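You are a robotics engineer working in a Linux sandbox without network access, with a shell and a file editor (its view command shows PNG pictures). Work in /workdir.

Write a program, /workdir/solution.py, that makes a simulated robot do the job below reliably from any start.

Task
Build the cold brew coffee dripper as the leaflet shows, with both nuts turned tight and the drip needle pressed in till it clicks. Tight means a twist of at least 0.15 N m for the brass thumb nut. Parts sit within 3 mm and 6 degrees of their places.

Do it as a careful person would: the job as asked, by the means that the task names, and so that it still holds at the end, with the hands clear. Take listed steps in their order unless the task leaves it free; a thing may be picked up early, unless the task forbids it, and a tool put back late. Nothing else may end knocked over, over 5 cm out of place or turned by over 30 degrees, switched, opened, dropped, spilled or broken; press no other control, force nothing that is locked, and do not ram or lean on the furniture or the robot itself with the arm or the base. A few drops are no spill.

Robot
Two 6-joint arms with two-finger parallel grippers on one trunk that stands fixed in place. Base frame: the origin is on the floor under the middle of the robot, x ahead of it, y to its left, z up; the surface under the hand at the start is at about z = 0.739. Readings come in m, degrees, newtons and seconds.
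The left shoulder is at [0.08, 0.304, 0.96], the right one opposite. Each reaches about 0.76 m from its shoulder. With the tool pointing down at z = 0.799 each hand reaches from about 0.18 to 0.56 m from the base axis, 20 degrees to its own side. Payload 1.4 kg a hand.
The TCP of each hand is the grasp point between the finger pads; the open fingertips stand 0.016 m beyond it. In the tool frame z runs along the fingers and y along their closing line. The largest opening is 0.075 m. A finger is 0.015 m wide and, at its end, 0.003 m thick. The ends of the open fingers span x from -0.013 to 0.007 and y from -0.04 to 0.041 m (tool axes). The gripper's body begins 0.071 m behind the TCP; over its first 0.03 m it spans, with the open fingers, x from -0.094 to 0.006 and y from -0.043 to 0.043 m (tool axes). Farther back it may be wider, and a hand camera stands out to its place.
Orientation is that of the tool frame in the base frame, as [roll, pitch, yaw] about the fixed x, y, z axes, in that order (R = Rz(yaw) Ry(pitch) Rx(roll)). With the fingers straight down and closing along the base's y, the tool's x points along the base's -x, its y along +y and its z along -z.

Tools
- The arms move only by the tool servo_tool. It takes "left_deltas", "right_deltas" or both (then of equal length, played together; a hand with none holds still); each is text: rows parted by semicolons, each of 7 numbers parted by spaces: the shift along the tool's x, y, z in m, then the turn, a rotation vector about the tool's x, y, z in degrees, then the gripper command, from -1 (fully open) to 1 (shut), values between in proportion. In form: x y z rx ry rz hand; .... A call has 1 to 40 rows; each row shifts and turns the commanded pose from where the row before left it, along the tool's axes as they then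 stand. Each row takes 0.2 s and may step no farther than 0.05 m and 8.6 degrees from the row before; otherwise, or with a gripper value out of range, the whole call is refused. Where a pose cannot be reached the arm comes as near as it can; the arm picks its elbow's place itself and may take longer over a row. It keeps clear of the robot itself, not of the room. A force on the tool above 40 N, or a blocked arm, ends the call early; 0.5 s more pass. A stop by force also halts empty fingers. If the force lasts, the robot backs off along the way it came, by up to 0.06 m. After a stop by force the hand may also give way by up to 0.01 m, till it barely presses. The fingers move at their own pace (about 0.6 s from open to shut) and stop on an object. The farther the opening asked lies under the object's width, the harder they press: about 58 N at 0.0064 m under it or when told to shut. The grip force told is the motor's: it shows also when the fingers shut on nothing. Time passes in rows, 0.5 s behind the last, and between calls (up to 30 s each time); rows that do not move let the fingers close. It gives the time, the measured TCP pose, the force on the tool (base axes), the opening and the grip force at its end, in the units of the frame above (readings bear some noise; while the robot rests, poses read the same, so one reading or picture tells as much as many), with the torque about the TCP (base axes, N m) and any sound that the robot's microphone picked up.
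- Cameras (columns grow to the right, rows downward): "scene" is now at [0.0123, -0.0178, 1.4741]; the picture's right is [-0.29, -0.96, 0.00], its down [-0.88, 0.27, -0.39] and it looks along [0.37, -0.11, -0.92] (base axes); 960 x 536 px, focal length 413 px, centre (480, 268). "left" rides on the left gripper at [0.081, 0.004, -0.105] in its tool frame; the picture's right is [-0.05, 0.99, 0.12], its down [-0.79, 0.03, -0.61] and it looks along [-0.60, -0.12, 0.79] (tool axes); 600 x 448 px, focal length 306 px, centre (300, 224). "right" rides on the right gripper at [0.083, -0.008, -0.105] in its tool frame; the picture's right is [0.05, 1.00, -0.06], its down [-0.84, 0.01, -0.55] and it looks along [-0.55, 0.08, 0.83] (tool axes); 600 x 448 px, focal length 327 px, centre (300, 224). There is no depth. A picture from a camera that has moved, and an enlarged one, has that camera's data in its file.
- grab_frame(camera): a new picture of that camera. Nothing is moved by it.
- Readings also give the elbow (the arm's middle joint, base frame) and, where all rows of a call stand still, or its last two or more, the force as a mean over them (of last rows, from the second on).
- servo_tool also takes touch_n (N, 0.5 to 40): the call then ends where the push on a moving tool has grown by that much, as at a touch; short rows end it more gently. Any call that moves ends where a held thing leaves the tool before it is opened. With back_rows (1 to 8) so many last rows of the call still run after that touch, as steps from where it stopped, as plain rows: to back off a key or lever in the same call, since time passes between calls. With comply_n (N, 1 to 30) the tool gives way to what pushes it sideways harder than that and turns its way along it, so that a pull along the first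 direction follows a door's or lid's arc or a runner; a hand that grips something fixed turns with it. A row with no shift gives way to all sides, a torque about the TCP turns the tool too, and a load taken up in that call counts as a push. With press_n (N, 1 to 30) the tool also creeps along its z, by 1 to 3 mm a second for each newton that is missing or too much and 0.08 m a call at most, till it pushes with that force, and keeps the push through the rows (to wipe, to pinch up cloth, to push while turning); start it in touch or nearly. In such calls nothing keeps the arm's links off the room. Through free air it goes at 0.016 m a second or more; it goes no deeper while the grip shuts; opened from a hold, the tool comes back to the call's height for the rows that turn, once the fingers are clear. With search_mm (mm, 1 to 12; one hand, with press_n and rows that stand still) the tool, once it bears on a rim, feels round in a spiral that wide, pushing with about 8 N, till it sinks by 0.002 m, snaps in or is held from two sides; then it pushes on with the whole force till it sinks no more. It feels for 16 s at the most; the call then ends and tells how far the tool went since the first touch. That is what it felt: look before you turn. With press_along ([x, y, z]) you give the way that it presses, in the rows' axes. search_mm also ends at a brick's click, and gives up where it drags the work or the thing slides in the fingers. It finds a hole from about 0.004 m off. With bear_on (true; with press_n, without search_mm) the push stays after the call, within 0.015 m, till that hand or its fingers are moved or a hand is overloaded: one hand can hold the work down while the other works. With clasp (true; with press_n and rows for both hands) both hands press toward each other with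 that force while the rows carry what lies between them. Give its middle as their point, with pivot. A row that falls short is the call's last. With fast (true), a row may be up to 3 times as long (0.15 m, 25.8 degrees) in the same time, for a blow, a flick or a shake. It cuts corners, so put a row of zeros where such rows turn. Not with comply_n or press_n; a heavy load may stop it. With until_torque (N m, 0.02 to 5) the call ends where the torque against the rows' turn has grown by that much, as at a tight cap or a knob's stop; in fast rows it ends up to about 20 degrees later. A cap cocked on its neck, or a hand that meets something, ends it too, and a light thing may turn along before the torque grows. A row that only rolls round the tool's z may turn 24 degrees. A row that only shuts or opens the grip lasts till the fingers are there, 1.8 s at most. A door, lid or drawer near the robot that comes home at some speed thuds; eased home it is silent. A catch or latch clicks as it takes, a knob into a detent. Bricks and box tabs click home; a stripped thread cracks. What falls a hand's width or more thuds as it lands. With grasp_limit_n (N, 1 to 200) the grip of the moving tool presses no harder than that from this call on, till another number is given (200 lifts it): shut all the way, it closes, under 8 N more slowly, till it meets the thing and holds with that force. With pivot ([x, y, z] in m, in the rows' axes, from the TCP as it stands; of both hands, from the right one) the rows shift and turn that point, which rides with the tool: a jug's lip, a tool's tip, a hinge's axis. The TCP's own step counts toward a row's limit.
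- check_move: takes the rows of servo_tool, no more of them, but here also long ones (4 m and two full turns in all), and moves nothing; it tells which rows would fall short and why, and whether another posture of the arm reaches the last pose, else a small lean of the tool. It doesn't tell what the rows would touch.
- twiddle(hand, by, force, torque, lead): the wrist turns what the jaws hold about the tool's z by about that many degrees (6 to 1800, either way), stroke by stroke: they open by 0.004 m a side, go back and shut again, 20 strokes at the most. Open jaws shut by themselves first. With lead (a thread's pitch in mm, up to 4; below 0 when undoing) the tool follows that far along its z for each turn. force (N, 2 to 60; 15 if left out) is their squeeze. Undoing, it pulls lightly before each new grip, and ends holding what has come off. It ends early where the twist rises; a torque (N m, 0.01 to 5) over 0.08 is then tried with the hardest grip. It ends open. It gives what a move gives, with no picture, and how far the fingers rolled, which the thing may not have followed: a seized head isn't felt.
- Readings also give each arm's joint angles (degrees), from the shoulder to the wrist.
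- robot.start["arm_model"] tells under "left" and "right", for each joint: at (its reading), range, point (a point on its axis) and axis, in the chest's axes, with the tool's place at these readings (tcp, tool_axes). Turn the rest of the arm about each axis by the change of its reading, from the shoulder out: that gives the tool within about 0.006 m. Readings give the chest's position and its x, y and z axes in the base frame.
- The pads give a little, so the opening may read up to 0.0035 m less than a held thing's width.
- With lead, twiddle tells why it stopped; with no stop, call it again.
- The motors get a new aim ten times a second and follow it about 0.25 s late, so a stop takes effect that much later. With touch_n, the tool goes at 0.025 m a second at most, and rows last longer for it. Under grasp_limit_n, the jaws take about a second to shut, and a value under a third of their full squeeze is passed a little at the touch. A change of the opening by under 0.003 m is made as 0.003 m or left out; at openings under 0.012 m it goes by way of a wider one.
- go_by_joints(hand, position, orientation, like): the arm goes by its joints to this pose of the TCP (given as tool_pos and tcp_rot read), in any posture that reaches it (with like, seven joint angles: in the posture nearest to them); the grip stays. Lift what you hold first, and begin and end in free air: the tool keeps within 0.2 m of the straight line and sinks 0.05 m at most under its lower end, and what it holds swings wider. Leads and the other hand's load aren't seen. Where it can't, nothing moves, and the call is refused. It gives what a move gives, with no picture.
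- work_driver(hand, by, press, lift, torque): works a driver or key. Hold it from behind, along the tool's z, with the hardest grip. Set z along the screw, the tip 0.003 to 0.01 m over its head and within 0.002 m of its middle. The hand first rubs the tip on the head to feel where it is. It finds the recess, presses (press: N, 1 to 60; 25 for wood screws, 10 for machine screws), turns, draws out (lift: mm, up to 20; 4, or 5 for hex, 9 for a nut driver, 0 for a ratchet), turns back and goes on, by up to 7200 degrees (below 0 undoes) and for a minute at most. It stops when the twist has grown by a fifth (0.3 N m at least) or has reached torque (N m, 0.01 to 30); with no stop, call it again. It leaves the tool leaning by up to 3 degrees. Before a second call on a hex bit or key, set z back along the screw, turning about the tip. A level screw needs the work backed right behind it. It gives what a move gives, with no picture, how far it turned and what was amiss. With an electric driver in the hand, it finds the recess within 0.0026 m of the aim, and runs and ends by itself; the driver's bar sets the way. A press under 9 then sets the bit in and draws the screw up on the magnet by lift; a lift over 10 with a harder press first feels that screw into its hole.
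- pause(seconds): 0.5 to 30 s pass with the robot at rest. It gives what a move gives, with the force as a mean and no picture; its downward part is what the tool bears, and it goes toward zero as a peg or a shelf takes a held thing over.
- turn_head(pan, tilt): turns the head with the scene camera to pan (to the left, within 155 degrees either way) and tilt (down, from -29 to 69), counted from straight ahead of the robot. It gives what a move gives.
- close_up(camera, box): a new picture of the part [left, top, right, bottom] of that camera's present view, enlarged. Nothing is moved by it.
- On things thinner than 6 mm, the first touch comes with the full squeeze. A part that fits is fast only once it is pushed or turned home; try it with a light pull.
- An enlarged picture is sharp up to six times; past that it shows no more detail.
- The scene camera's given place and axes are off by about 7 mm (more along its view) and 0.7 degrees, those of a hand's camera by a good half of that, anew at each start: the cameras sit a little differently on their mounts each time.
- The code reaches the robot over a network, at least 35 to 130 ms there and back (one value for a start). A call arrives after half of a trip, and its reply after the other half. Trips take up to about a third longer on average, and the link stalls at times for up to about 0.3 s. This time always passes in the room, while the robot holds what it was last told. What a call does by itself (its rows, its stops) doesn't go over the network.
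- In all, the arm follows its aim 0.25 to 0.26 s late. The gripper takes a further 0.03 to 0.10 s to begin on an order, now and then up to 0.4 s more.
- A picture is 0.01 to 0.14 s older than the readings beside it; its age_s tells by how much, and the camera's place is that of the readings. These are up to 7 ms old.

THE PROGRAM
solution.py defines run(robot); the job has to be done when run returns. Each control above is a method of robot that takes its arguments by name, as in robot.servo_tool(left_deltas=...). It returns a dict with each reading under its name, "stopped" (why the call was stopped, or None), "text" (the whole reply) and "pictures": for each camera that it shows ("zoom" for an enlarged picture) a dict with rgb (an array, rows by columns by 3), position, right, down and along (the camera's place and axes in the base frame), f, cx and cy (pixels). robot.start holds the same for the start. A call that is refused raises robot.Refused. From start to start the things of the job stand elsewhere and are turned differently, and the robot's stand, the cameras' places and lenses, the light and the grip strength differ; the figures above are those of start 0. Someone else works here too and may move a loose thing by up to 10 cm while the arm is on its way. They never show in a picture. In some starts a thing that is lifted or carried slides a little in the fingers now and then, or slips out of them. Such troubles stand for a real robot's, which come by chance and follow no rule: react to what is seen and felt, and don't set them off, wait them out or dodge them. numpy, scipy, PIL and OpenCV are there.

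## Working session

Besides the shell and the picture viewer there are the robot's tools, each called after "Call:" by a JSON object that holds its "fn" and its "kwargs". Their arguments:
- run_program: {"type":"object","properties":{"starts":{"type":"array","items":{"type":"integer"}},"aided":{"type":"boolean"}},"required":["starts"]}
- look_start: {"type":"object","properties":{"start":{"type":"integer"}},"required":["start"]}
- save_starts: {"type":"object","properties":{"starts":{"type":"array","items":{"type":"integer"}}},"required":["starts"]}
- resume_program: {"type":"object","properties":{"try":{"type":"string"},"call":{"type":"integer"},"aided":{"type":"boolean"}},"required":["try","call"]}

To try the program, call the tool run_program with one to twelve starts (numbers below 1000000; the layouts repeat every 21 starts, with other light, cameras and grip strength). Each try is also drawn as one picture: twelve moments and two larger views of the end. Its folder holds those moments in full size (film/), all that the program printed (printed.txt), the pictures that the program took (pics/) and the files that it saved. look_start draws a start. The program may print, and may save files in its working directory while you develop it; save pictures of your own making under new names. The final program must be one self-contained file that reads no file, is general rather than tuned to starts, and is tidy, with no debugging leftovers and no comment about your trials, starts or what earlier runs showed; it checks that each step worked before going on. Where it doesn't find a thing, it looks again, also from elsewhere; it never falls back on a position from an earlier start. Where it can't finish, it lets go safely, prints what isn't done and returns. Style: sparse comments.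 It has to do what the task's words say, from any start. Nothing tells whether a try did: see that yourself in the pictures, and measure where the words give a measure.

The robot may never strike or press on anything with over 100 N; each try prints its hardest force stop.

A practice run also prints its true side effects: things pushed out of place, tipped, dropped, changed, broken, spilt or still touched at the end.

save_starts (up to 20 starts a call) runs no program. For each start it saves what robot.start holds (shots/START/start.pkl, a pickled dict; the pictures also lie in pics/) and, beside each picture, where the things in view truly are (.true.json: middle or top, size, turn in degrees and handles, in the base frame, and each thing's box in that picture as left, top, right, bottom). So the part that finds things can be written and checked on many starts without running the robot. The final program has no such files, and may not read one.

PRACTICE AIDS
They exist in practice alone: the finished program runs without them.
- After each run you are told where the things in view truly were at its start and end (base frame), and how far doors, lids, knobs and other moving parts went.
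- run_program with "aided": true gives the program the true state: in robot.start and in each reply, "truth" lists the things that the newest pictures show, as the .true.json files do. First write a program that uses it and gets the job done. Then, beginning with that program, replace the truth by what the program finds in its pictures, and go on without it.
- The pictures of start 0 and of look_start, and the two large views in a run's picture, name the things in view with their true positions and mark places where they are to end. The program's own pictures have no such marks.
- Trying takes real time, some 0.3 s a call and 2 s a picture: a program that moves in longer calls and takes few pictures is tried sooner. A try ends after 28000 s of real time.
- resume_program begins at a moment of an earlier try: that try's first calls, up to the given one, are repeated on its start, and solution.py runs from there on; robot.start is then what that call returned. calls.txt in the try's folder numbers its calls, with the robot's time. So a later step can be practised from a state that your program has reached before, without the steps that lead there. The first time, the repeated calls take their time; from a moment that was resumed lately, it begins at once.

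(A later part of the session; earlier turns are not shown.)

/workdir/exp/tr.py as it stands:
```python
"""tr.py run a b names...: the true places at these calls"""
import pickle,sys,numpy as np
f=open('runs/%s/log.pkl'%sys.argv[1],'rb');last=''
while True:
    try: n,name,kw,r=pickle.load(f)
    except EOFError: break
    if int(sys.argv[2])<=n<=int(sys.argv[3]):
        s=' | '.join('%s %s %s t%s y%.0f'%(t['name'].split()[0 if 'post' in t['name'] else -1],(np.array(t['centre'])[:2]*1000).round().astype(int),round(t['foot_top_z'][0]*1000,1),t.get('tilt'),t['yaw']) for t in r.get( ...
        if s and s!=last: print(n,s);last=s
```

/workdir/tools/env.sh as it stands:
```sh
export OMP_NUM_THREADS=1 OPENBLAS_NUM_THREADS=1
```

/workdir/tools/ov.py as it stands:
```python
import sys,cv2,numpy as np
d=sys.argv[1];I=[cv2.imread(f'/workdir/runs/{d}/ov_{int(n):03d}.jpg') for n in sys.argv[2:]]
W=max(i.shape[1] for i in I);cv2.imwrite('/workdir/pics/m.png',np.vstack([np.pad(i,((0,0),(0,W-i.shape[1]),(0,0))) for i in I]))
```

```bash
cd /workdir && cat src/e_world.py src/f_find.py
```

```text
from d_fit import *


# ---------------------------------------------------------------- what is believed about the robot and the things

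def spread(aside, up, tilt, turn):
    """Standard deviations of a pose, from mm and degrees."""
    return np.array([aside * MM, aside * MM, up * MM, tilt * DEG, tilt * DEG, turn * DEG])


class Belief:
    """One Gaussian over everything that is known only roughly."""

    def __init__(self):
        self.x, self.P = np.zeros(0), np.zeros((0, 0))

    def add(self, sigma, mean=0.0):
        k = len(self.x) + np.arange(len(sigma))
        self.x, self.P = np.r_[self.x, np.zeros(len(k)) + mean], np.pad(self.P, (0, len(k)))
        self.loosen(k, sigma)
        return k

    def loosen(self, k, sigma):
        self.P[k, k] += np.square(sigma)

    def fade(self, k, sigma, keep=0.0):
        self.x[k] *= keep
        self.P[k] *= keep
        self.P[:, k] *= keep
        self.loosen(k, np.sqrt(1 - keep ** 2) * sigma)

    def factor(self, k):
        """L such that x + L z, with z of unit variance, has the right spread in the entries k."""
        k = k[np.diag(self.P)[k] > 1e-14]
        sigma = np.sqrt(np.diag(self.P)[k])
        gain, axes = np.linalg.eigh(self.P[np.ix_(k, k)] / np.outer(sigma, sigma))
        live = gain > 1e-8
        return self.P[:, k] / sigma @ axes[:, live] / np.sqrt(gain[live])

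    def update(self, L, z, covariance):
        self.x = self.x + L @ z
        P = self.P - L @ (np.eye(len(z)) - covariance) @ L.T
        self.P = (P + P.T) / 2

    def slopes(self, function, L):
        return (np.array([function(self.x + 0.01 * way) for way in L.T]) - function(self.x)) * 100

    def impose(self, misses, entries):
        """Takes in that misses(x), which depends on these entries, is zero with unit variance."""
        L = self.factor(entries)
        slopes = self.slopes(misses, L)
        covariance = np.linalg.inv(np.eye(len(slopes)) + slopes @ slopes.T)
        self.update(L, -covariance @ slopes @ misses(self.x), covariance)

    def tie(self, k, function, entries):
        """Has the so far independent entries k change as function(x), which depends on these other entries, does."""
        L = self.factor(entries)
        self.P -= L @ L.T
        L[k] = self.slopes(function, L).T
        self.P += L @ L.T


class Limb:
    """An arm's readings and how its true pose differs from them."""

    PLAY = np.array([0.1, 0.1, 0.1, 0.14, 0.12, 0.15]) * DEG
    BACKLASH = np.array([0.11, 0.05, 0.05, 0.05, 0.07, 0.06]) * DEG
    berth = 8 * MM

    def __init__(self, belief, name, start):
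        self.belief, self.name = belief, name
        self.footing = belief.add(np.array([40, 6, 8, 0.3, 0.6, 1]) * spread(1, 1, 1, 1), (0, 0, 0, 0, -1.2 * DEG, 0))
        self.offsets = belief.add(np.array([1, 0.8, 1, 4.2, 3, 3]) * DEG)
        self.sag = belief.add(np.array([0, 0.6, 1.3, 2.5, 2, 0]) * DEG, np.array([0, 1.2, -0.6, 7, 13, 0]) * DEG)
        self.play = belief.add(self.PLAY)
        self.entries = np.r_[self.footing, self.offsets, self.sag, self.play]
        self.q, self.slack = None, np.zeros(6)
        self.take_readings(start)
        belief.impose(lambda x: self.error_ahead(x).ravel() / (2 * MM), self.entries)
        self.mount = inv(self.read) @ Picture(start['pictures'][name]).told

    def take_readings(self, reply):
        self.told = [reply[self.name + key] for key in ('_tool_pos', '_tcp_rot', '_joint angles')]
        roll, pitch, yaw = np.radians(self.told[1])
        self.read = frame(self.told[0], rz(yaw) @ ry(pitch) @ rx(roll))
        self.gap, self.squeeze = (float(reply[self.name + key]) for key in ('_finger_gap', '_grip_force'))
        self.force, self.torque = (np.array(reply[self.name + key], float) for key in ('_contact_force', '_ft_torque'))
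        q = inverse(self.name, self.read)
        if self.q is not None:
            moved = np.abs(q - self.q).sum()
            self.belief.fade(self.play, self.PLAY, np.exp(-moved / 2 - min(0.2, 30 * moved)))
            self.slack = np.clip(self.slack - (q - self.q), -self.BACKLASH, self.BACKLASH)
        self.q, self.levers = q, self.levers_at(q)

    def levers_at(self, q):
        """For these readings, the lever of the hand's weight on each joint and how the joints make up for the footing."""
        T, points, axes = chain(self.name, q + self.belief.x[self.offsets])
        weight = (T @ (-0.044, 0, -0.11, 1))[..., None, :3]
        J = np.concatenate([np.cross(axes, shoulder(self.name) - points), axes], -1)
        return np.cross(weight - points, axes)[..., 2], np.linalg.solve(J @ np.swapaxes(J, -1, -2) + 1e-4 * np.eye(6), J)

    def error(self, levers, x=None):
        x = self.belief.x if x is None else x
        footing = levers[1] @ x[self.footing]
        footing /= np.maximum(1, np.linalg.norm(footing, axis=-1, keepdims=True) / 0.2)
        return x[self.offsets] + x[self.play] + x[self.sag] * levers[0] + footing + self.slack

    def error_ahead(self, x):
        """How far the TCP is misread straight ahead of the shoulder, where the readings are calibrated."""
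        T = frame([(ahead, shoulder(self.name)[1], z) for ahead in (0.3, 0.4) for z in (0.78, 0.96)], TOOL_DOWN)
        q = self.posture(T)
        return (self.tool(q + self.error(self.levers_at(q), x)) - T)[:, :3, 3]

    def angles(self, x=None):
        return self.q + self.error(self.levers, x)

    def pose(self, x=None):
        return self.tool(self.angles(x))

    def tool(self, q):
        return forward(self.name, q)

    def posture(self, T):
        return inverse(self.name, T)

    def angles_to_read(self, q, rounds=5):
        read = q - self.belief.x[self.offsets]
        for _ in range(rounds):
            read = q - self.error(self.levers_at(np.maximum(read, JOINT_LOW + 3 * DEG)))
        return read

    def leeway(self, q):
        return np.minimum(leeway(self.angles_to_read(q, 1)), leeway(q, 2 * DEG))

    def self_gap(self, q):
        """How much nearer the robot, which goes by its readings, lets the hand come to the trunk and the upper arm."""
        T, points, _ = chain(self.name, self.angles_to_read(q, 1))
        lift, elbow = points[..., 1, :], points[..., 2, :]
        limb = np.concatenate([np.linspace(lift - 0.06 * UP, lift, 3), np.linspace(lift, elbow, 12)])
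        balls = moved_balls(T, np.vstack([hand_balls(round(OPEN / MM)), self.camera_balls]))
        gaps, near = np.ones(balls.shape[:-1]), balls[..., 0] < 0.23
        gaps[near] = TRUNK.distance(balls[near][:, :3]) - balls[near][:, 3]
        return np.minimum(gaps.min(-1), np.linalg.norm(limb - balls[..., -1, :3], axis=-1).min(0) - 0.052) - self.berth

    def way(self, a, b):
        return norm((a - b) * (0.4, 0.35, 0.3, 0.15, 0.15, 0.1))

    def subdivide(self, path, step, turn):
        """Postures along a joint path, at most this far apart at the tool."""
        postures = [path[:1]]
        for a, b in zip(path, path[1:]):
            T = forward(self.name, np.linspace(a, b, 9))
            strides = np.max([gap_between(A, B) for A, B in zip(T, T[1:])], 0) / (step, turn)
            postures.append(np.linspace(a, b, 2 + int(8 * strides.max()))[1:])
        return np.vstack(postures)

    def balls(self, q=None, gap=None, load=np.zeros((0, 4))):
        T, points, axes = chain(self.name, self.angles() if q is None else q)
        gap = self.gap if gap is None else gap
        carried = np.vstack([hand_balls(round(gap / MM)), self.camera_balls, load])
        return np.concatenate([moved_balls(T, carried), link_balls(points, axes)], -2)

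    @cached_property
    def camera_balls(self):
        return camera_balls(self.mount)

    def blockers(self, own_camera):
        T = self.pose()
        shapes = [(FINGERS[side], T @ frame((0, side * self.gap / 2, 0))) for side in FINGERS] + [(CARRIAGE, T)]
        if not own_camera:
            shapes.append((Shape(Balls(self.balls()[len(hand_balls(0)) - 5:] + (0, 0, 0, 0.004))), np.eye(4)))
        return shapes


class Thing:
    """Lies on the table, rests on another thing or is held by an arm, unless it is lost."""

    def __init__(self, world, kind):
        self.world, self.kind, self.shape = world, kind, SHAPES[kind]
        self.own = world.belief.add(np.zeros(6))
        self.parent = self.local = self.last = None
        self.pivot, self.astray = np.eye(4), False

    def lose(self):
        self.last = self.last if self.lost else self.pose()
        self.parent, self.local, self.astray = None, None, True

    @property
    def lost(self):
        return self.local is None or (isinstance(self.parent, Thing) and self.parent.lost)

    def put(self, parent, local, sigma, pivot=np.eye(4)):
        """On another thing, local is given at nominal size. The spread applies about the pivot."""
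        self.parent, self.local, self.pivot = parent, local, pivot
        self.world.belief.fade(self.own, sigma)

    def lay(self, T, sigma):
        """Has it lie by itself at this pose; the spread applies in level axes."""
        self.put(None, raised(T, -self.world.table), sigma, frame(self.shape.middle * (T[2, 2] < 0.5), T[:3, :3].T))

    def loosen(self, sigma):
        self.world.belief.loosen(self.own, sigma)

    def nominal(self, x=None):
        x = self.world.belief.x if x is None else x
        local = self.local
        if isinstance(self.parent, Thing):
            local = frame(local[:3, 3] * x[SCALE], local[:3, :3])
        return (self.parent.pose(x) if self.parent else frame((0, 0, x[TABLE]))) @ local

    def pose(self, x=None):
        x = self.world.belief.x if x is None else x
        return self.nominal(x) @ self.pivot @ twist(x[self.own]) @ inv(self.pivot)

    def place(self, x=None):
        """Like pose, with the size in it."""
        return self.pose(x) @ scaled(self.world.size_of(self.kind, x))

    def is_under(self, p):
        return self.shape.distance(apply(inv(self.pose()), [p]) * (1, 1, 0))[0] < 5 * MM

    @property
    def entries(self):
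        return np.r_[self.own, self.parent.entries if self.parent else TABLE]

    @property
    def position(self):
        return self.pose()[:3, 3]

    @property
    def middle(self):
        return apply(self.place(), self.shape.middle)

    @property
    def corners(self):
        return apply(self.place(), self.shape.corners)

    @property
    def fallen(self):
        return tilt_of(self.pose()) > 50 * DEG

    @property
    def held(self):
        return isinstance(self.parent, Limb)


SCALE, TABLE = 0, 1
KINDS = ['base', 'cup', 'beaker', 'funnel', 'long', 'long', 'shelf', 'shelf', 'amber', 'filter', 'dish', 'short',
         'short', 'nut', 'nut', 'flask', 'needle', 'lid', 'rack', 'rest', 'leaflet']
FITTINGS = ('rack', 'rest', 'leaflet')
JITTER = spread(0.15, 0.3, 0.01, 0.05)


class World:
    def __init__(self, start, limb=Limb):
        self.belief = Belief()
        self.belief.add([0.05], 1.0)
        self.belief.add([0.008], 0.741)
        self.mounts = {'scene': self.belief.add(spread(4.5, 10, 0.45, 0.45))}
        self.mounts.update({name: self.belief.add(spread(2.5, 5.6, 0.25, 0.25)) for name in SIDE})
        self.arms = {name: limb(self.belief, name, start) for name in SIDE}
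        self.things = [Thing(self, kind) for kind in KINDS]
        self.rng = np.random.default_rng(0)
        self.table_edges, self.own_sizes = None, {'leaflet': 1.0, 'rest': 1.0}

    def inside_table(self, P):
        return -np.max(P[..., :2] @ self.table_edges[:, :2].T + self.table_edges[:, 2], -1)

    @property
    def scale(self):
        return self.belief.x[SCALE]

    @property
    def table(self):
        return self.belief.x[TABLE]

    def size_of(self, kind, x=None):
        return self.own_sizes.get(kind, (self.belief.x if x is None else x)[SCALE])

    def all(self, *kinds):
        return [t for t in self.things if t.kind in kinds]

    def one(self, kind):
        return self.all(kind)[0]

    def known(self, but=()):
        return [t for t in self.things if not t.lost and t not in but]

    def loose(self):
        return [t for t in self.known() if t.parent is None]

    def camera(self, picture, x=None):
        x = self.belief.x if x is None else x
        T = picture.told @ twist(x[self.mounts[picture.camera]])
        arm = self.arms.get(picture.camera)
        return arm.pose(x) @ inv(arm.read) @ T if arm else T

    def bearing_on(self, picture):
        """The entries of the belief that bear on all that a picture shows."""
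        arm = self.arms.get(picture.camera)
        return np.array([SCALE, TABLE, *self.mounts[picture.camera], *(arm.entries if arm else ())])

    def blockers(self, picture, but=(), x=None):
        """Whatever can hide something, each with the transform from the camera to it."""
        C, present = self.camera(picture, x), self.camera(picture)
        body = [(PLINTH, np.eye(4))] + [pair for arm in self.arms.values() for pair in arm.blockers(arm.name == picture.camera)]
        return [(t.shape, np.linalg.inv(t.place(x)) @ C) for t in self.known(but)] + [(s, inv(T) @ present) for s, T in body]

    def fit(self, pictures, things):
        """Fits the things to the pictures; the belief stays as it is till the fit is accepted."""
        entries = [t.entries for t in things] + [self.bearing_on(p) for p in pictures]
        L = self.belief.factor(np.unique(np.concatenate(entries)))
        mean, count = self.belief.x.copy(), L.shape[1]

        def model(z):
            x = mean + L @ z[:count]
            places = np.array([t.place(x) for t in things]) @ scaled(1 + 0.003 * z[count])
            jitters = z[count + 1:].reshape(-1, 6) * JITTER
            return np.array([inv(self.camera(p, x) @ twist(j)) @ places for p, j in zip(pictures, jitters)])

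        views = [(p, self.blockers(p, things)) for p in pictures]
        fit = Fit(views, [t.shape for t in things], model, count + 1 + 6 * len(pictures))
        fit.factor = L
        fit.search(self.rng)
        fit.views = [(p, self.blockers(p, things, self.outcome(fit))) for p in pictures]
        fit.retrace()
        return fit.refine()

    def outcome(self, fit):
        return self.belief.x + fit.factor @ fit.x[:fit.factor.shape[1]]

    def accept(self, fit):
        count = fit.factor.shape[1]
        self.belief.update(fit.factor, fit.x[:count], np.linalg.inv(fit.information)[:count, :count])

    def fit_fingers(self, picture):
        """Finds how a hand's camera sits from the fingers in its picture."""
        arm, mount = self.arms[picture.camera], self.mounts[picture.camera]
        L, mean = self.belief.factor(mount), self.belief.x.copy()

        def model(z):
            seat = inv(arm.read) @ picture.told @ twist((mean + L @ z[:6])[mount])
            return np.array([[inv(seat @ twist(z[6:] * spread(0.3, 0.3, 0.1, 0.1)))]])

        fits = [Fit([(picture, [])], [finger_outline(arm.name, arm.gap)], model, 12).search(self.rng).refine((3, 2, 1.5, 1))
                for _ in range(2)]
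        fit = max(fits, key=Fit.support)
< truncated lines 348-448 >
...ax(found)[1])

    def table_hues(self):
        """The table's own colour, which changes smoothly over the picture."""
        world, picture = self.world, self.picture
        hues = cv2.resize(picture.hues, (96, 48), interpolation=cv2.INTER_AREA)
        u, v = np.meshgrid(np.arange(96) + 0.5, np.arange(48) + 0.5)
        rays, C = picture.ray(np.c_[u.ravel() / 96, v.ravel() / 48] * picture.size), world.camera(picture)
        P = rays * ((world.table - C[2, 3]) / np.minimum(rays @ C[2, :3], -1e-3))[:, None]
        spots = apply(C, P)
        free = (world.inside_table(spots) > 0.015) & (spots[:, 0] > 0.2) & unhidden(P, world.blockers(picture))
        free = free.reshape(48, 96) | (free.sum() < 30)
        middle = smooth = np.median(hues[free], 0)
        for wide in (2.0, 1.0, 0.6):
            weight = free * np.exp(-0.5 * np.sum(((hues - smooth) / TABLE_STRAY / wide) ** 2, 2))
            blurred = cv2.GaussianBlur(np.dstack([(hues - middle) * weight[..., None], weight]), (0, 0), 6)
            smooth = middle + blurred[..., :3] / (blurred[..., 3:] + 1e-4)
        return cv2.resize(smooth.astype(np.float32), picture.hues.shape[1::-1])

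    def lookup(self, image, P):
        cell = (self.picture.project(P) / 2 + 0.5).astype(np.int32)
        return image[np.clip(cell[..., 1], 0, image.shape[0] - 1), np.clip(cell[..., 0], 0, image.shape[1] - 1)]

    @staticmethod
    def density(hues, hue, stray):
        off = cv2.transform(hues, np.c_[np.eye(3), -np.array(hue)] / np.array(stray)[:, None])
        return np.exp(cv2.transform(off * off, np.full((1, 3), -0.5)))

    def likeness(self, kind):
        if kind not in self.maps:
            own = self.density(self.hues, *HUES[kind])
            self.maps[kind] = own / (own + 3 * self.bare + 0.03)
        return self.maps[kind]

    def uncovered(self, thing):
        """Where in the picture neither another known thing nor the robot lies."""
        world, picture = self.world, self.picture
        back, free = inv(world.camera(picture)), np.ones(picture.hues.shape[:2], np.uint8)
        others = [(t.shape, t.place()) for t in world.known([thing]) if t.kind != STORED.get(thing.kind, '-')[0]]
        for shape, T in others + [(PLINTH, np.eye(4))]:
            for piece in shape.pieces:
                corners = apply(back @ T, piece.corners)
                if corners[:, 2].min() > 0.02:
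                    hull = cv2.convexHull((picture.project(corners) / 2).round().astype(np.int32))
                    cv2.polylines(cv2.fillConvexPoly(free, hull, 0), [hull], True, 0, 2)
        for ball in moved_balls(back, np.vstack([arm.balls() for arm in world.arms.values()])):
            if ball[2] > 2.5 * ball[3]:
                cv2.circle(free, (picture.project(ball[:3]) / 2).astype(int).tolist(), int(0.6 * picture.f * ball[3] / ball[2]), 0, -1)
        return free.astype(bool)

    def candidates(self, thing, stances, area, step):
        """Poses at which colours and edges roughly agree with the thing, the best first."""
        world, picture, shape = self.world, self.picture, thing.shape
        C = world.camera(picture)
        back, size = inv(C), scaled(world.size_of(thing.kind))
        likeness = (self.likeness(thing.kind) - 0.25 * (HUES[thing.kind] is not PINE)) * self.free
        spots = grid_over(area, step) + UP * world.table
        spots = spots[world.inside_table(spots) > 0.005]
        probes = evenly(shape.middle + 0.85 * (shape.skin - shape.middle), 24)
        seen = apply(back, spots).astype(np.float32)
        rows = []
        for s, stance in enumerate(stances):
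            offsets = (apply(stance @ size, probes) @ back[:3, :3].T).astype(np.float32)
            k = np.flatnonzero(picture.shows(seen + back[:3, :3] @ stance[:3, 3]))
            k = k[self.lookup(likeness, seen[k, None] + offsets[2::4]).mean(1) > 0]
            tint = self.lookup(likeness, seen[k, None] + offsets).mean(1)
            rows.append(np.c_[k, np.full(len(k), s), tint][tint > 0.02])
        rows = np.vstack(rows)
        rows = rows[np.argsort(-rows[:, 2])[:12000]]
        k, s = rows[:, :2].astype(int).T
        cells = np.unique(np.c_[s, np.round(spots[k, :2] / 0.12)], axis=0, return_inverse=True)[1].ravel()
        scores = 0.3 * rows[:, 2]
        for cell in np.unique(cells):
            members = np.flatnonzero(cells == cell)
            stance, at = stances[s[members[0]]] @ size, seen[k[members]]
            eye = apply(np.linalg.inv(shifted(stance, spots[k[members]].mean(0))), C[:3, 3])
            edges = evenly(shape.edges(eye), 170)
            edges = edges[~shape.hides(edges[:, :3], eye)]
            offsets = apply(stance, edges[:, :3]) @ back[:3, :3].T
            P = at.mean(0) + offsets
            along = picture.project(P + 1e-4 * edges[:, 3:] @ (back @ stance)[:3, :3].T) - picture.project(P)
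            level = int(np.clip(np.round(np.log2(0.6 * step * picture.f / at[0, 2])), 0, 4))
            P = at[:, None] + offsets.astype(np.float32)
            strength = picture.strength(picture.project(P), along[:, ::-1] * (1, -1), level) - 0.2
            shown = picture.shows(P) * self.lookup(self.free, P) / max(len(edges), 1)
            scores[members] = (scores[members] + np.sum(strength * shown, 1)) / (0.4 + 0.6 * shown.sum(1))
        middles = spots[k] + np.array([apply(T @ size, shape.middle) for T in stances])[s]
        while len(scores) and scores.max() > 0:
            best = np.argmax(scores)
            yield shifted(stances[s[best]], spots[k[best]])
            scores[np.linalg.norm(middles - middles[best], axis=1) < max(2.5 * step, min(0.6 * shape.radius, 0.018))] = -1

    def upright(self, kind, stored=False):
        stance = frame(UP * STORED[kind][1] * MM * (1 if kind == 'shelf' else self.world.scale)) if stored else frame()
        return turns(stance, SYMMETRY[kind], 7 * MM / (SHAPES[kind].radius + 0.015)) if kind in SYMMETRY else [stance]

    def lying(self, thing):
        stances = toppled(thing.kind, self.world.scale) if thing.astray else []
        return [turns(T, 2 * np.pi, 7 * MM / (thing.shape.reach + 0.015)) for T in stances]

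    def mark(self, thing):
        """Fits the thing. Its mark counts edges and colour where nothing else explains them."""
        fit = self.world.fit([self.picture], [thing])
        A = fit.model(fit.x)[0, 0]
        support = np.concatenate([[]] + [t.support[self.lookup(self.free, apply(A, t.edges[:, :3]))] for t in fit.traces])
        P = apply(A, thing.shape.middle + 0.9 * (evenly(thing.shape.skin, 150) - thing.shape.middle))
        shown = self.picture.shows(P) & self.lookup(self.free, P)
        tint = 0.6 if HUES[thing.kind] is PINE else self.lookup(self.likeness(thing.kind), P[shown]).sum() / (shown.sum() + 1)
        fit.marks = support.sum() / (len(support) + 1e-9), shown.mean(), tint  # DEV
        fit.shown = shown.mean()
        return support.sum() / (len(support) + 6) + 0.5 * min(tint, 0.7) - 0.6 * max(0, 0.45 - fit.shown), fit

    def lay(self, thing, T, sigma):
        """Lays the thing so that it keeps its place in the picture, whatever is learnt about the camera later."""
        def place(x):
            moved = world.camera(self.picture, x) @ back
            eye, spot = apply(moved, [camera[:3, 3], middle])
            spot += (spot - eye) * (middle[2] + x[TABLE] - world.table - spot[2]) / (spot - eye)[2]
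            return np.r_[spot[:2], yaw_of(moved)]

        thing.lay(T, sigma)
        world, camera, middle = self.world, self.world.camera(self.picture), thing.middle
        back = inv(camera)
        world.belief.tie(thing.own[[0, 1, 5]], place, world.bearing_on(self.picture))

    def readings(self, thing, T, sigma):
        """The poses for which a rough match at T may stand, each with its spread and its handicap."""
        world, lying = self.world, T[2, 2] < 0.5
        if thing.kind in ('long', 'short'):
            rack, ray = world.one('rack'), apply(T, thing.shape.middle) - world.camera(self.picture)[:3, 3]
            for height in (rack.shape.height if lying else STORED[thing.kind][1] * MM, 0):
                foot = apply(T, thing.shape.corners * world.scale)[:, 2].min()
                T = shifted(T, ray * (world.table + height * world.scale - foot) / ray[2])
                racked = not lying if rack.lost else rack.is_under(apply(T, thing.shape.middle))
                yield T, sigma, 0.08 * (racked != bool(height)) + 0.03 * lying
        else:
            yield T, sigma, 0.03 * lying
        if thing.kind == 'shelf' or lying:
            yield T, sigma + spread(2, 3, 6, 0), 0.04 + 0.06 * lying

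    def rate(self, thing, T, sigma, handicap):
        self.lay(thing, T, sigma)
        mark, fit = self.mark(thing)
        return mark - handicap, fit, T, sigma

    def find(self, thing, *families, area=WORK_AREA, step=4 * MM):
        """Lays the thing where and in the stance in which the picture shows it best and gives its mark, or has it lost."""
        thing.local, self.free = None, self.uncovered(thing)
        rated, least = [(0.0, None, None, None)], LEAST_MARK.get(thing.kind, 1.0) - 0.12 * self.lenient
        for stances in families:
            sigma = spread(0.6 * step / MM, 0.8 if thing.kind == 'shelf' else 0.2, 2 * (thing.kind == 'needle'), 4 * (len(stances) > 1))
            for k, T in zip(range(10 if self.lenient else 4), self.candidates(thing, stances, area, step)):
                rated += [self.rate(thing, *reading) for reading in self.readings(thing, T, sigma)]
                if k and max(r[0] for r in rated) > least + 0.1:
                    break
            if max(r[0] for r in rated) > least + 0.1 * thing.astray:
                break
        mark, fit, T, sigma = max(rated, key=lambda r: r[0])
        note('find', thing.kind, *['%.2f (%.2f %.2f %.2f) %s%s' % (m, *f.marks, (P[:2, 3] * 1000).round(), ' lying' * bool(P[2, 2] < .5)) for m, f, P, _ in sorted(rated[1:], key=lambda r: -r[0])[:4]])  # DEV
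        thing.marks = (mark, *fit.marks) if fit else (0, 0, 0, 0)  # DEV
        if mark < least:
            thing.local = None
            return 0
        self.lay(thing, T, sigma)
        if thing.kind in FITTINGS:
            T = self.world.camera(self.picture) @ fit.model(fit.x)[0, 0]
            self.lay(thing, frame((*T[:2, 3], self.world.table), rz(yaw_of(T))), spread(2, 0, 0, 1))
        else:
            self.world.accept(fit)
        return mark

    def find_leaflet(self, leaflet):
        """Its foot is the straight line where paper begins, and it reaches as far aside as the paper over that line."""
        world, back, found = self.world, inv(self.world.camera(self.picture)), []
        aside, far = np.arange(-0.7, 0.7, 0.005)[:, None], np.arange(0.45, 1, 0.003)[:, None, None]
        for yaw in np.arange(-30, 30.1, 0.5) * DEG:
            P = far * heading(yaw) + aside * heading(yaw + np.pi / 2) + UP * world.table
            paper = self.lookup(self.likeness('leaflet'), apply(back, P))
            onset = (paper[3:-1] + paper[4:] - paper[:-4] - paper[1:-3]) / 2 * (world.inside_table(P[2:-2]) > 0.04)
            gain, row, _, _ = best_run((onset - 0.2) * (1.7 - far[2:-2, 0]) ** 2)
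            found.append((gain, yaw, P[row + 2]))
        gain, yaw, foot = max(found)
        sheet = foot + np.linspace(0.01, 0.16, 30)[:, None, None] * (rz(yaw) @ ry(30 * DEG) @ UP)
        paper = np.percentile(self.lookup(self.likeness('leaflet'), apply(back, sheet)), [70], axis=0)
        _, _, a, b = best_run(paper - 0.45)
        self.dbg = round(gain), sorted([round(g) for g, _, F in found if abs(F[140, 0] - foot[140, 0]) > 0.1] + [0])[-1]  # DEV
        if gain > 20:
            world.own_sizes['leaflet'] = np.clip(norm(foot[b] - foot[a]) / 0.44, 0.85, 1.15)
            self.lay(leaflet, frame((foot[a] + foot[b]) / 2, rz(yaw)), np.zeros(6))

    def find_base(self, base):
        """The base also tells the size of all parts. If it was moved, it keeps its ends."""
        first = np.eye(4) if base.last is None else frame(R=rz(yaw_of(base.last) - np.pi / 2))
        if self.find(base, [first @ T for T in self.upright('base')], step=8 * MM):
            self.world.accept(self.world.fit([self.picture], [base]))

    def stored(self, *kinds):
        """Where loose things of these kinds stand off the table."""
        spots = [t.position for t in self.world.loose() if t.kind in kinds and t.pose()[2, 2] > 0.5]
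        return np.array([p * (1, 1, 0) for p in spots if p[2] > self.world.table + 3 * MM])

    def find_rack(self, rack):
        spots = self.stored('long', 'short')
        if len(spots) > 1:
            way = np.linalg.svd(spots - spots.mean(0))[2][0]
            stances = [frame(R=rz(np.arctan2(way[1], way[0]) + a * DEG)) for a in (-1, 1)]
            self.find(rack, stances, area=around(spots.mean(0), 0.05))
        elif rack.last is not None:
            self.find(rack, self.upright('rack'), area=around(rack.last[:3, 3], 0.12), step=6 * MM)

    def find_rest(self, rest):
        def mark_at(size):
            self.world.own_sizes['rest'] = size
            return self.find(rest, self.upright('rest'), area=around(spots.mean(0), 0.09))

        spots = self.stored('shelf')
        if len(spots):
            mark_at(max((0.95, 1.0, 1.05), key=mark_at))

    def find_needle(self, needle):
        rack = self.world.one('rack')
        if rack.lost or not self.find(needle, self.upright('needle', True), area=around(rack.position, 0.12), step=2 * MM):
            self.find(needle, *self.lying(needle), step=3 * MM)

    def find_shelf(self, shelf):
        if self.lenient:
            askew = [frame(UP * 0.011, rx(a * DEG)) for a in (-18, 0, 18)]
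            self.find(shelf, [T for stance in askew for T in turns(stance, np.pi, 5 * DEG)], step=6 * MM)
        else:
            self.find_part(shelf)

    def find_part(self, thing):
        families = [self.upright(thing.kind, stored) for stored in dict.fromkeys([thing.kind in STORED, False])]
        self.find(thing, *families, *self.lying(thing))

    def find_lost(self, lenient=False, kinds=SEARCH_ORDER):
        self.lenient = lenient
        for thing in sorted(self.world.all(*kinds), key=lambda t: SEARCH_ORDER.index(t.kind)):
            if thing.local is None:
                getattr(self, 'find_' + thing.kind, self.find_part)(thing)

    def review(self):
        """Looks for what is lost and for what no longer shows where it was."""
        gone = []
        for thing in [t for t in self.world.loose() if t.kind != 'leaflet']:
            self.free = self.uncovered(thing)
            mark, fit = self.mark(thing)
            note('review', thing.kind, mark, fit.shown)  # DEV
            gone += [thing] * bool(fit.shown > 0.5 and mark < LEAST_MARK.get(thing.kind, 1.0) - 0.2)
        for thing in gone:
            thing.lose()
        self.find_lost()
        for thing in gone:
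            if thing.lost:
                thing.lay(thing.last, spread(2, 0, 0, 1))
```

```bash
cd /workdir && awk -F/ '$1>=352 && $1<=420' runs/050_start459/say.txt | cut -c1-260 | head -80
```

```text
352/458/700     sight#132 short,short,dish,shelf,long,long,base 0.68 0.65 0.57 0.57 0.70/198 z2 0 d [0.06 0.09 0.15]
352/458/700     sight#133 shelf 0.69 0.66 0.63 0.71/265 z2 2 d [0.19 -0.11 0.11]
352/458/700   seated True [0.08 -0.1 0.08] 0.251
352/458/700 == checkpoint 12 s 0.9306 table 0.7436 real 700 cpu 44 {'servo_tool': 540, 'turn_head': 1, 'pause': 1, 'grab_frame': 7, 'close_up': 95}
352/458/700    truth s 0.935 [0.533, 0.1, 0.755] -7 dish [2. 0.] [185.  202.1] t0; filter [1. 0.] [131.6 181.8] t0; glass [2. 0.] [127.3 190.4] t0; funnel [ 1. -1.] [ 93.  116.6] t0; beaker [1. 0.] [ 16.  101.6] t0; cup [1. 0.] [12.8 44.9] t0; shelf [0. 0.] [2
352/458/701 plan nut 3.59 left [-29. 18. 160. -38. -14. -16.] lean 43 43 home
354/465/707     sight#134 nut 0.72 0.70 0.82/62 z2 1 d [-0.54 0.1 -0.56]
356/468/709    settle [-1.6 0.8 -1.05] 0.344 [0. 0. 0. 0. 0. 0.]
357/470/711    settle [-1.3 0.67 -0.62] 0.284 [0. -0.09 -0.1 -0.16 0.09 0.05]
358/471/712  gap 21.4 22.7 [0.99 0.42 -0.4 ]
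362/480/729     sight#135 short,shelf,short,dish,shelf,base 0.79 0.67/238 0.81/885 z2 7 d [0.57 -0.6 0.54]
362/480/729     sight#136 nut 0.79 0.82/45 0.95/30 z2 1 d [-0.28 -0. 0.14]
366/483/736     sight#137 short,shelf,short,dish,shelf,base 0.80 0.71/213 0.82/806 z2 7 d [-0.1 -1.43 1.22]
366/483/736     sight#138 nut 0.78 0.84/45 0.91/31 z2 0 d [0.13 -0.1 -0.06]
366/483/736   lined up [-0.51 2.53 7.57] 0.52
369/486/741     sight#139 short,shelf,short,dish,shelf,base 0.80 0.70/211 0.83/814 z2 3 d [0.39 0.43 -0.18]
369/486/741     sight#140 nut 0.80 0.87/45 0.92/30 z2 0 d [0.06 -0.01 -0. ]
369/486/741   lined up [-0.88 0.52 6.59] 0.201
370/488/747   down 1.5 [0.95 -0.79 4.64] [-8.5 4.2 -5.4]
374/490/760     sight#141 short,shelf,base 0.43 0.47 0.74 0.71/186 0.85/450 z2 5 d [0.15 0.76 1.9 ]
374/490/760   pressed: caught? False True 0.00348
377/492/769     sight#142 short,shelf,short,dish,shelf,base 0.61 0.62 0.61 0.27/214 0.75/802 z2 54 d [-1.81 -0.51 1.08]
377/492/769     sight#143 nut 0.78 0.81/45 0.94/30 z2 3 d [-0.12 0.02 -0.02]
377/492/769 SETBACK Setback('the nut has shifted in the fingers')
380/495/781 leaving nut 6.12 False
382/501/801     sight#144 nut 0.35 0.40 0.43 0.57/45 z2 0 d [-1.06 1.23 -0.17]
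385/506/812 plan nut inf
385/506/824 drag nut 213
388/527/839     sight#145 nut 0.73 0.70 0.76/61 0.89/25 z2 3 d [-0.55 -0.19 -0.95]
398/540/855 review base 1.2 0.513
398/540/856 review nut 1.07 1
398/540/856 review flask 0.941 1
398/540/856 review needle 1.17 1
398/540/856 review lid 1.21 1
398/540/856 review rack 1.13 0.967
398/540/856 review rest 1.08 1
398/540/856 find nut 1.09 (0.81 1.00 0.91) [244. -14.] 1.08 (0.80 1.00 0.91) [236.  -6.] 1.08 (0.80 1.00 0.91) [236. -22.] 0.89 (0.63 1.00 0.88) [247. -15.] lying
398/540/862 plan nut inf
398/540/873 drag nut 277
400/565/889     sight#146 nut 0.69 0.66 0.67 0.78/61 z2 1 d [-0.56 -0.3 0.24]
410/577/905 review base 1.2 0.513
410/577/906 review nut 1.11 1
410/577/906 review flask 0.937 1
410/577/906 review needle 1.18 1
410/577/906 review lid 1.21 1
410/577/906 review rack 1.13 0.967
410/577/906 review rest 1.08 1
410/577/906 find nut 1.09 (0.82 1.00 0.91) [272.  -6.] 1.09 (0.81 1.00 0.91) [268. -18.] 0.93 (0.75 1.00 0.91) [275.  -5.] lying 0.92 (0.74 1.00 0.91) [267. -13.] lying
410/577/912 plan nut inf
410/577/925 drag nut 378
413/603/942     sight#147 nut 0.79 0.81/61 0.92/39 z2 5 d [2.4 1.24 -1.41]
```

```bash
cd /workdir && . tools/env.sh && python exp/tr.py 050_start459 350 386 post shelf nut | cut -c1-400; python tools/ov.py 050_start459 139 141 142 143
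```

```text
350 long [601  92] 755.0 t0 y83 | short [601  91] 887.0 t0 y83 | long [467 108] 755.0 t0 y83 | short [467 109] 887.0 t0 y173 | shelf [534 100] 878.0 t0 y-7 | shelf [533 100] 953.0 t0 y173 | nut [244 -51] 742.0 t0 y58
370 long [601  92] 755.0 t0 y83 | short [601  91] 890.0 t0 y82 | long [467 108] 755.0 t0 y83 | short [467 108] 888.0 t0 y171 | shelf [534 100] 878.0 t0 y-7 | shelf [534 100] 953.0 t1 y173 | nut [244 -51] 742.0 t0 y58
371 long [600  92] 755.0 t0 y83 | short [601  91] 891.0 t0 y82 | long [467 108] 755.0 t0 y83 | short [467 108] 887.0 t0 y171 | shelf [534 100] 878.0 t0 y-7 | shelf [534 100] 953.0 t1 y173 | nut [244 -51] 742.0 t0 y58
372 long [600  92] 755.0 t0 y83 | short [600  91] 895.0 t1 y82 | long [467 109] 755.0 t0 y83 | short [467 108] 887.0 t0 y171 | shelf [534 100] 878.0 t0 y-7 | shelf [533 100] 952.0 t3 y173 | nut [244 -51] 742.0 t0 y58
375 long [600  92] 755.0 t0 y83 | short [598  92] 902.0 t1 y83 | long [467 108] 755.0 t0 y83 | short [466 108] 887.0 t1 y172 | shelf [534 100] 878.0 t0 y-7 | shelf [532 100] 952.0 t6 y173 | nut [244 -51] 742.0 t0 y58
378 long [600  92] 755.0 t0 y83 | short [598  92] 902.0 t1 y83 | long [467 108] 755.0 t0 y83 | short [466 109] 887.0 t2 y172 | shelf [534 100] 878.0 t0 y-7 | shelf [531 100] 952.0 t6 y173 | nut [244 -51] 742.0 t0 y58
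381 long [600  92] 755.0 t0 y83 | short [597  74] 887.0 t0 y75 | long [467 109] 755.0 t0 y81 | short [467 109] 887.0 t0 y168 | shelf [533 100] 878.0 t0 y-8 | shelf [532  92] 953.0 t0 y165 | nut [244 -51] 742.0 t0 y58
```

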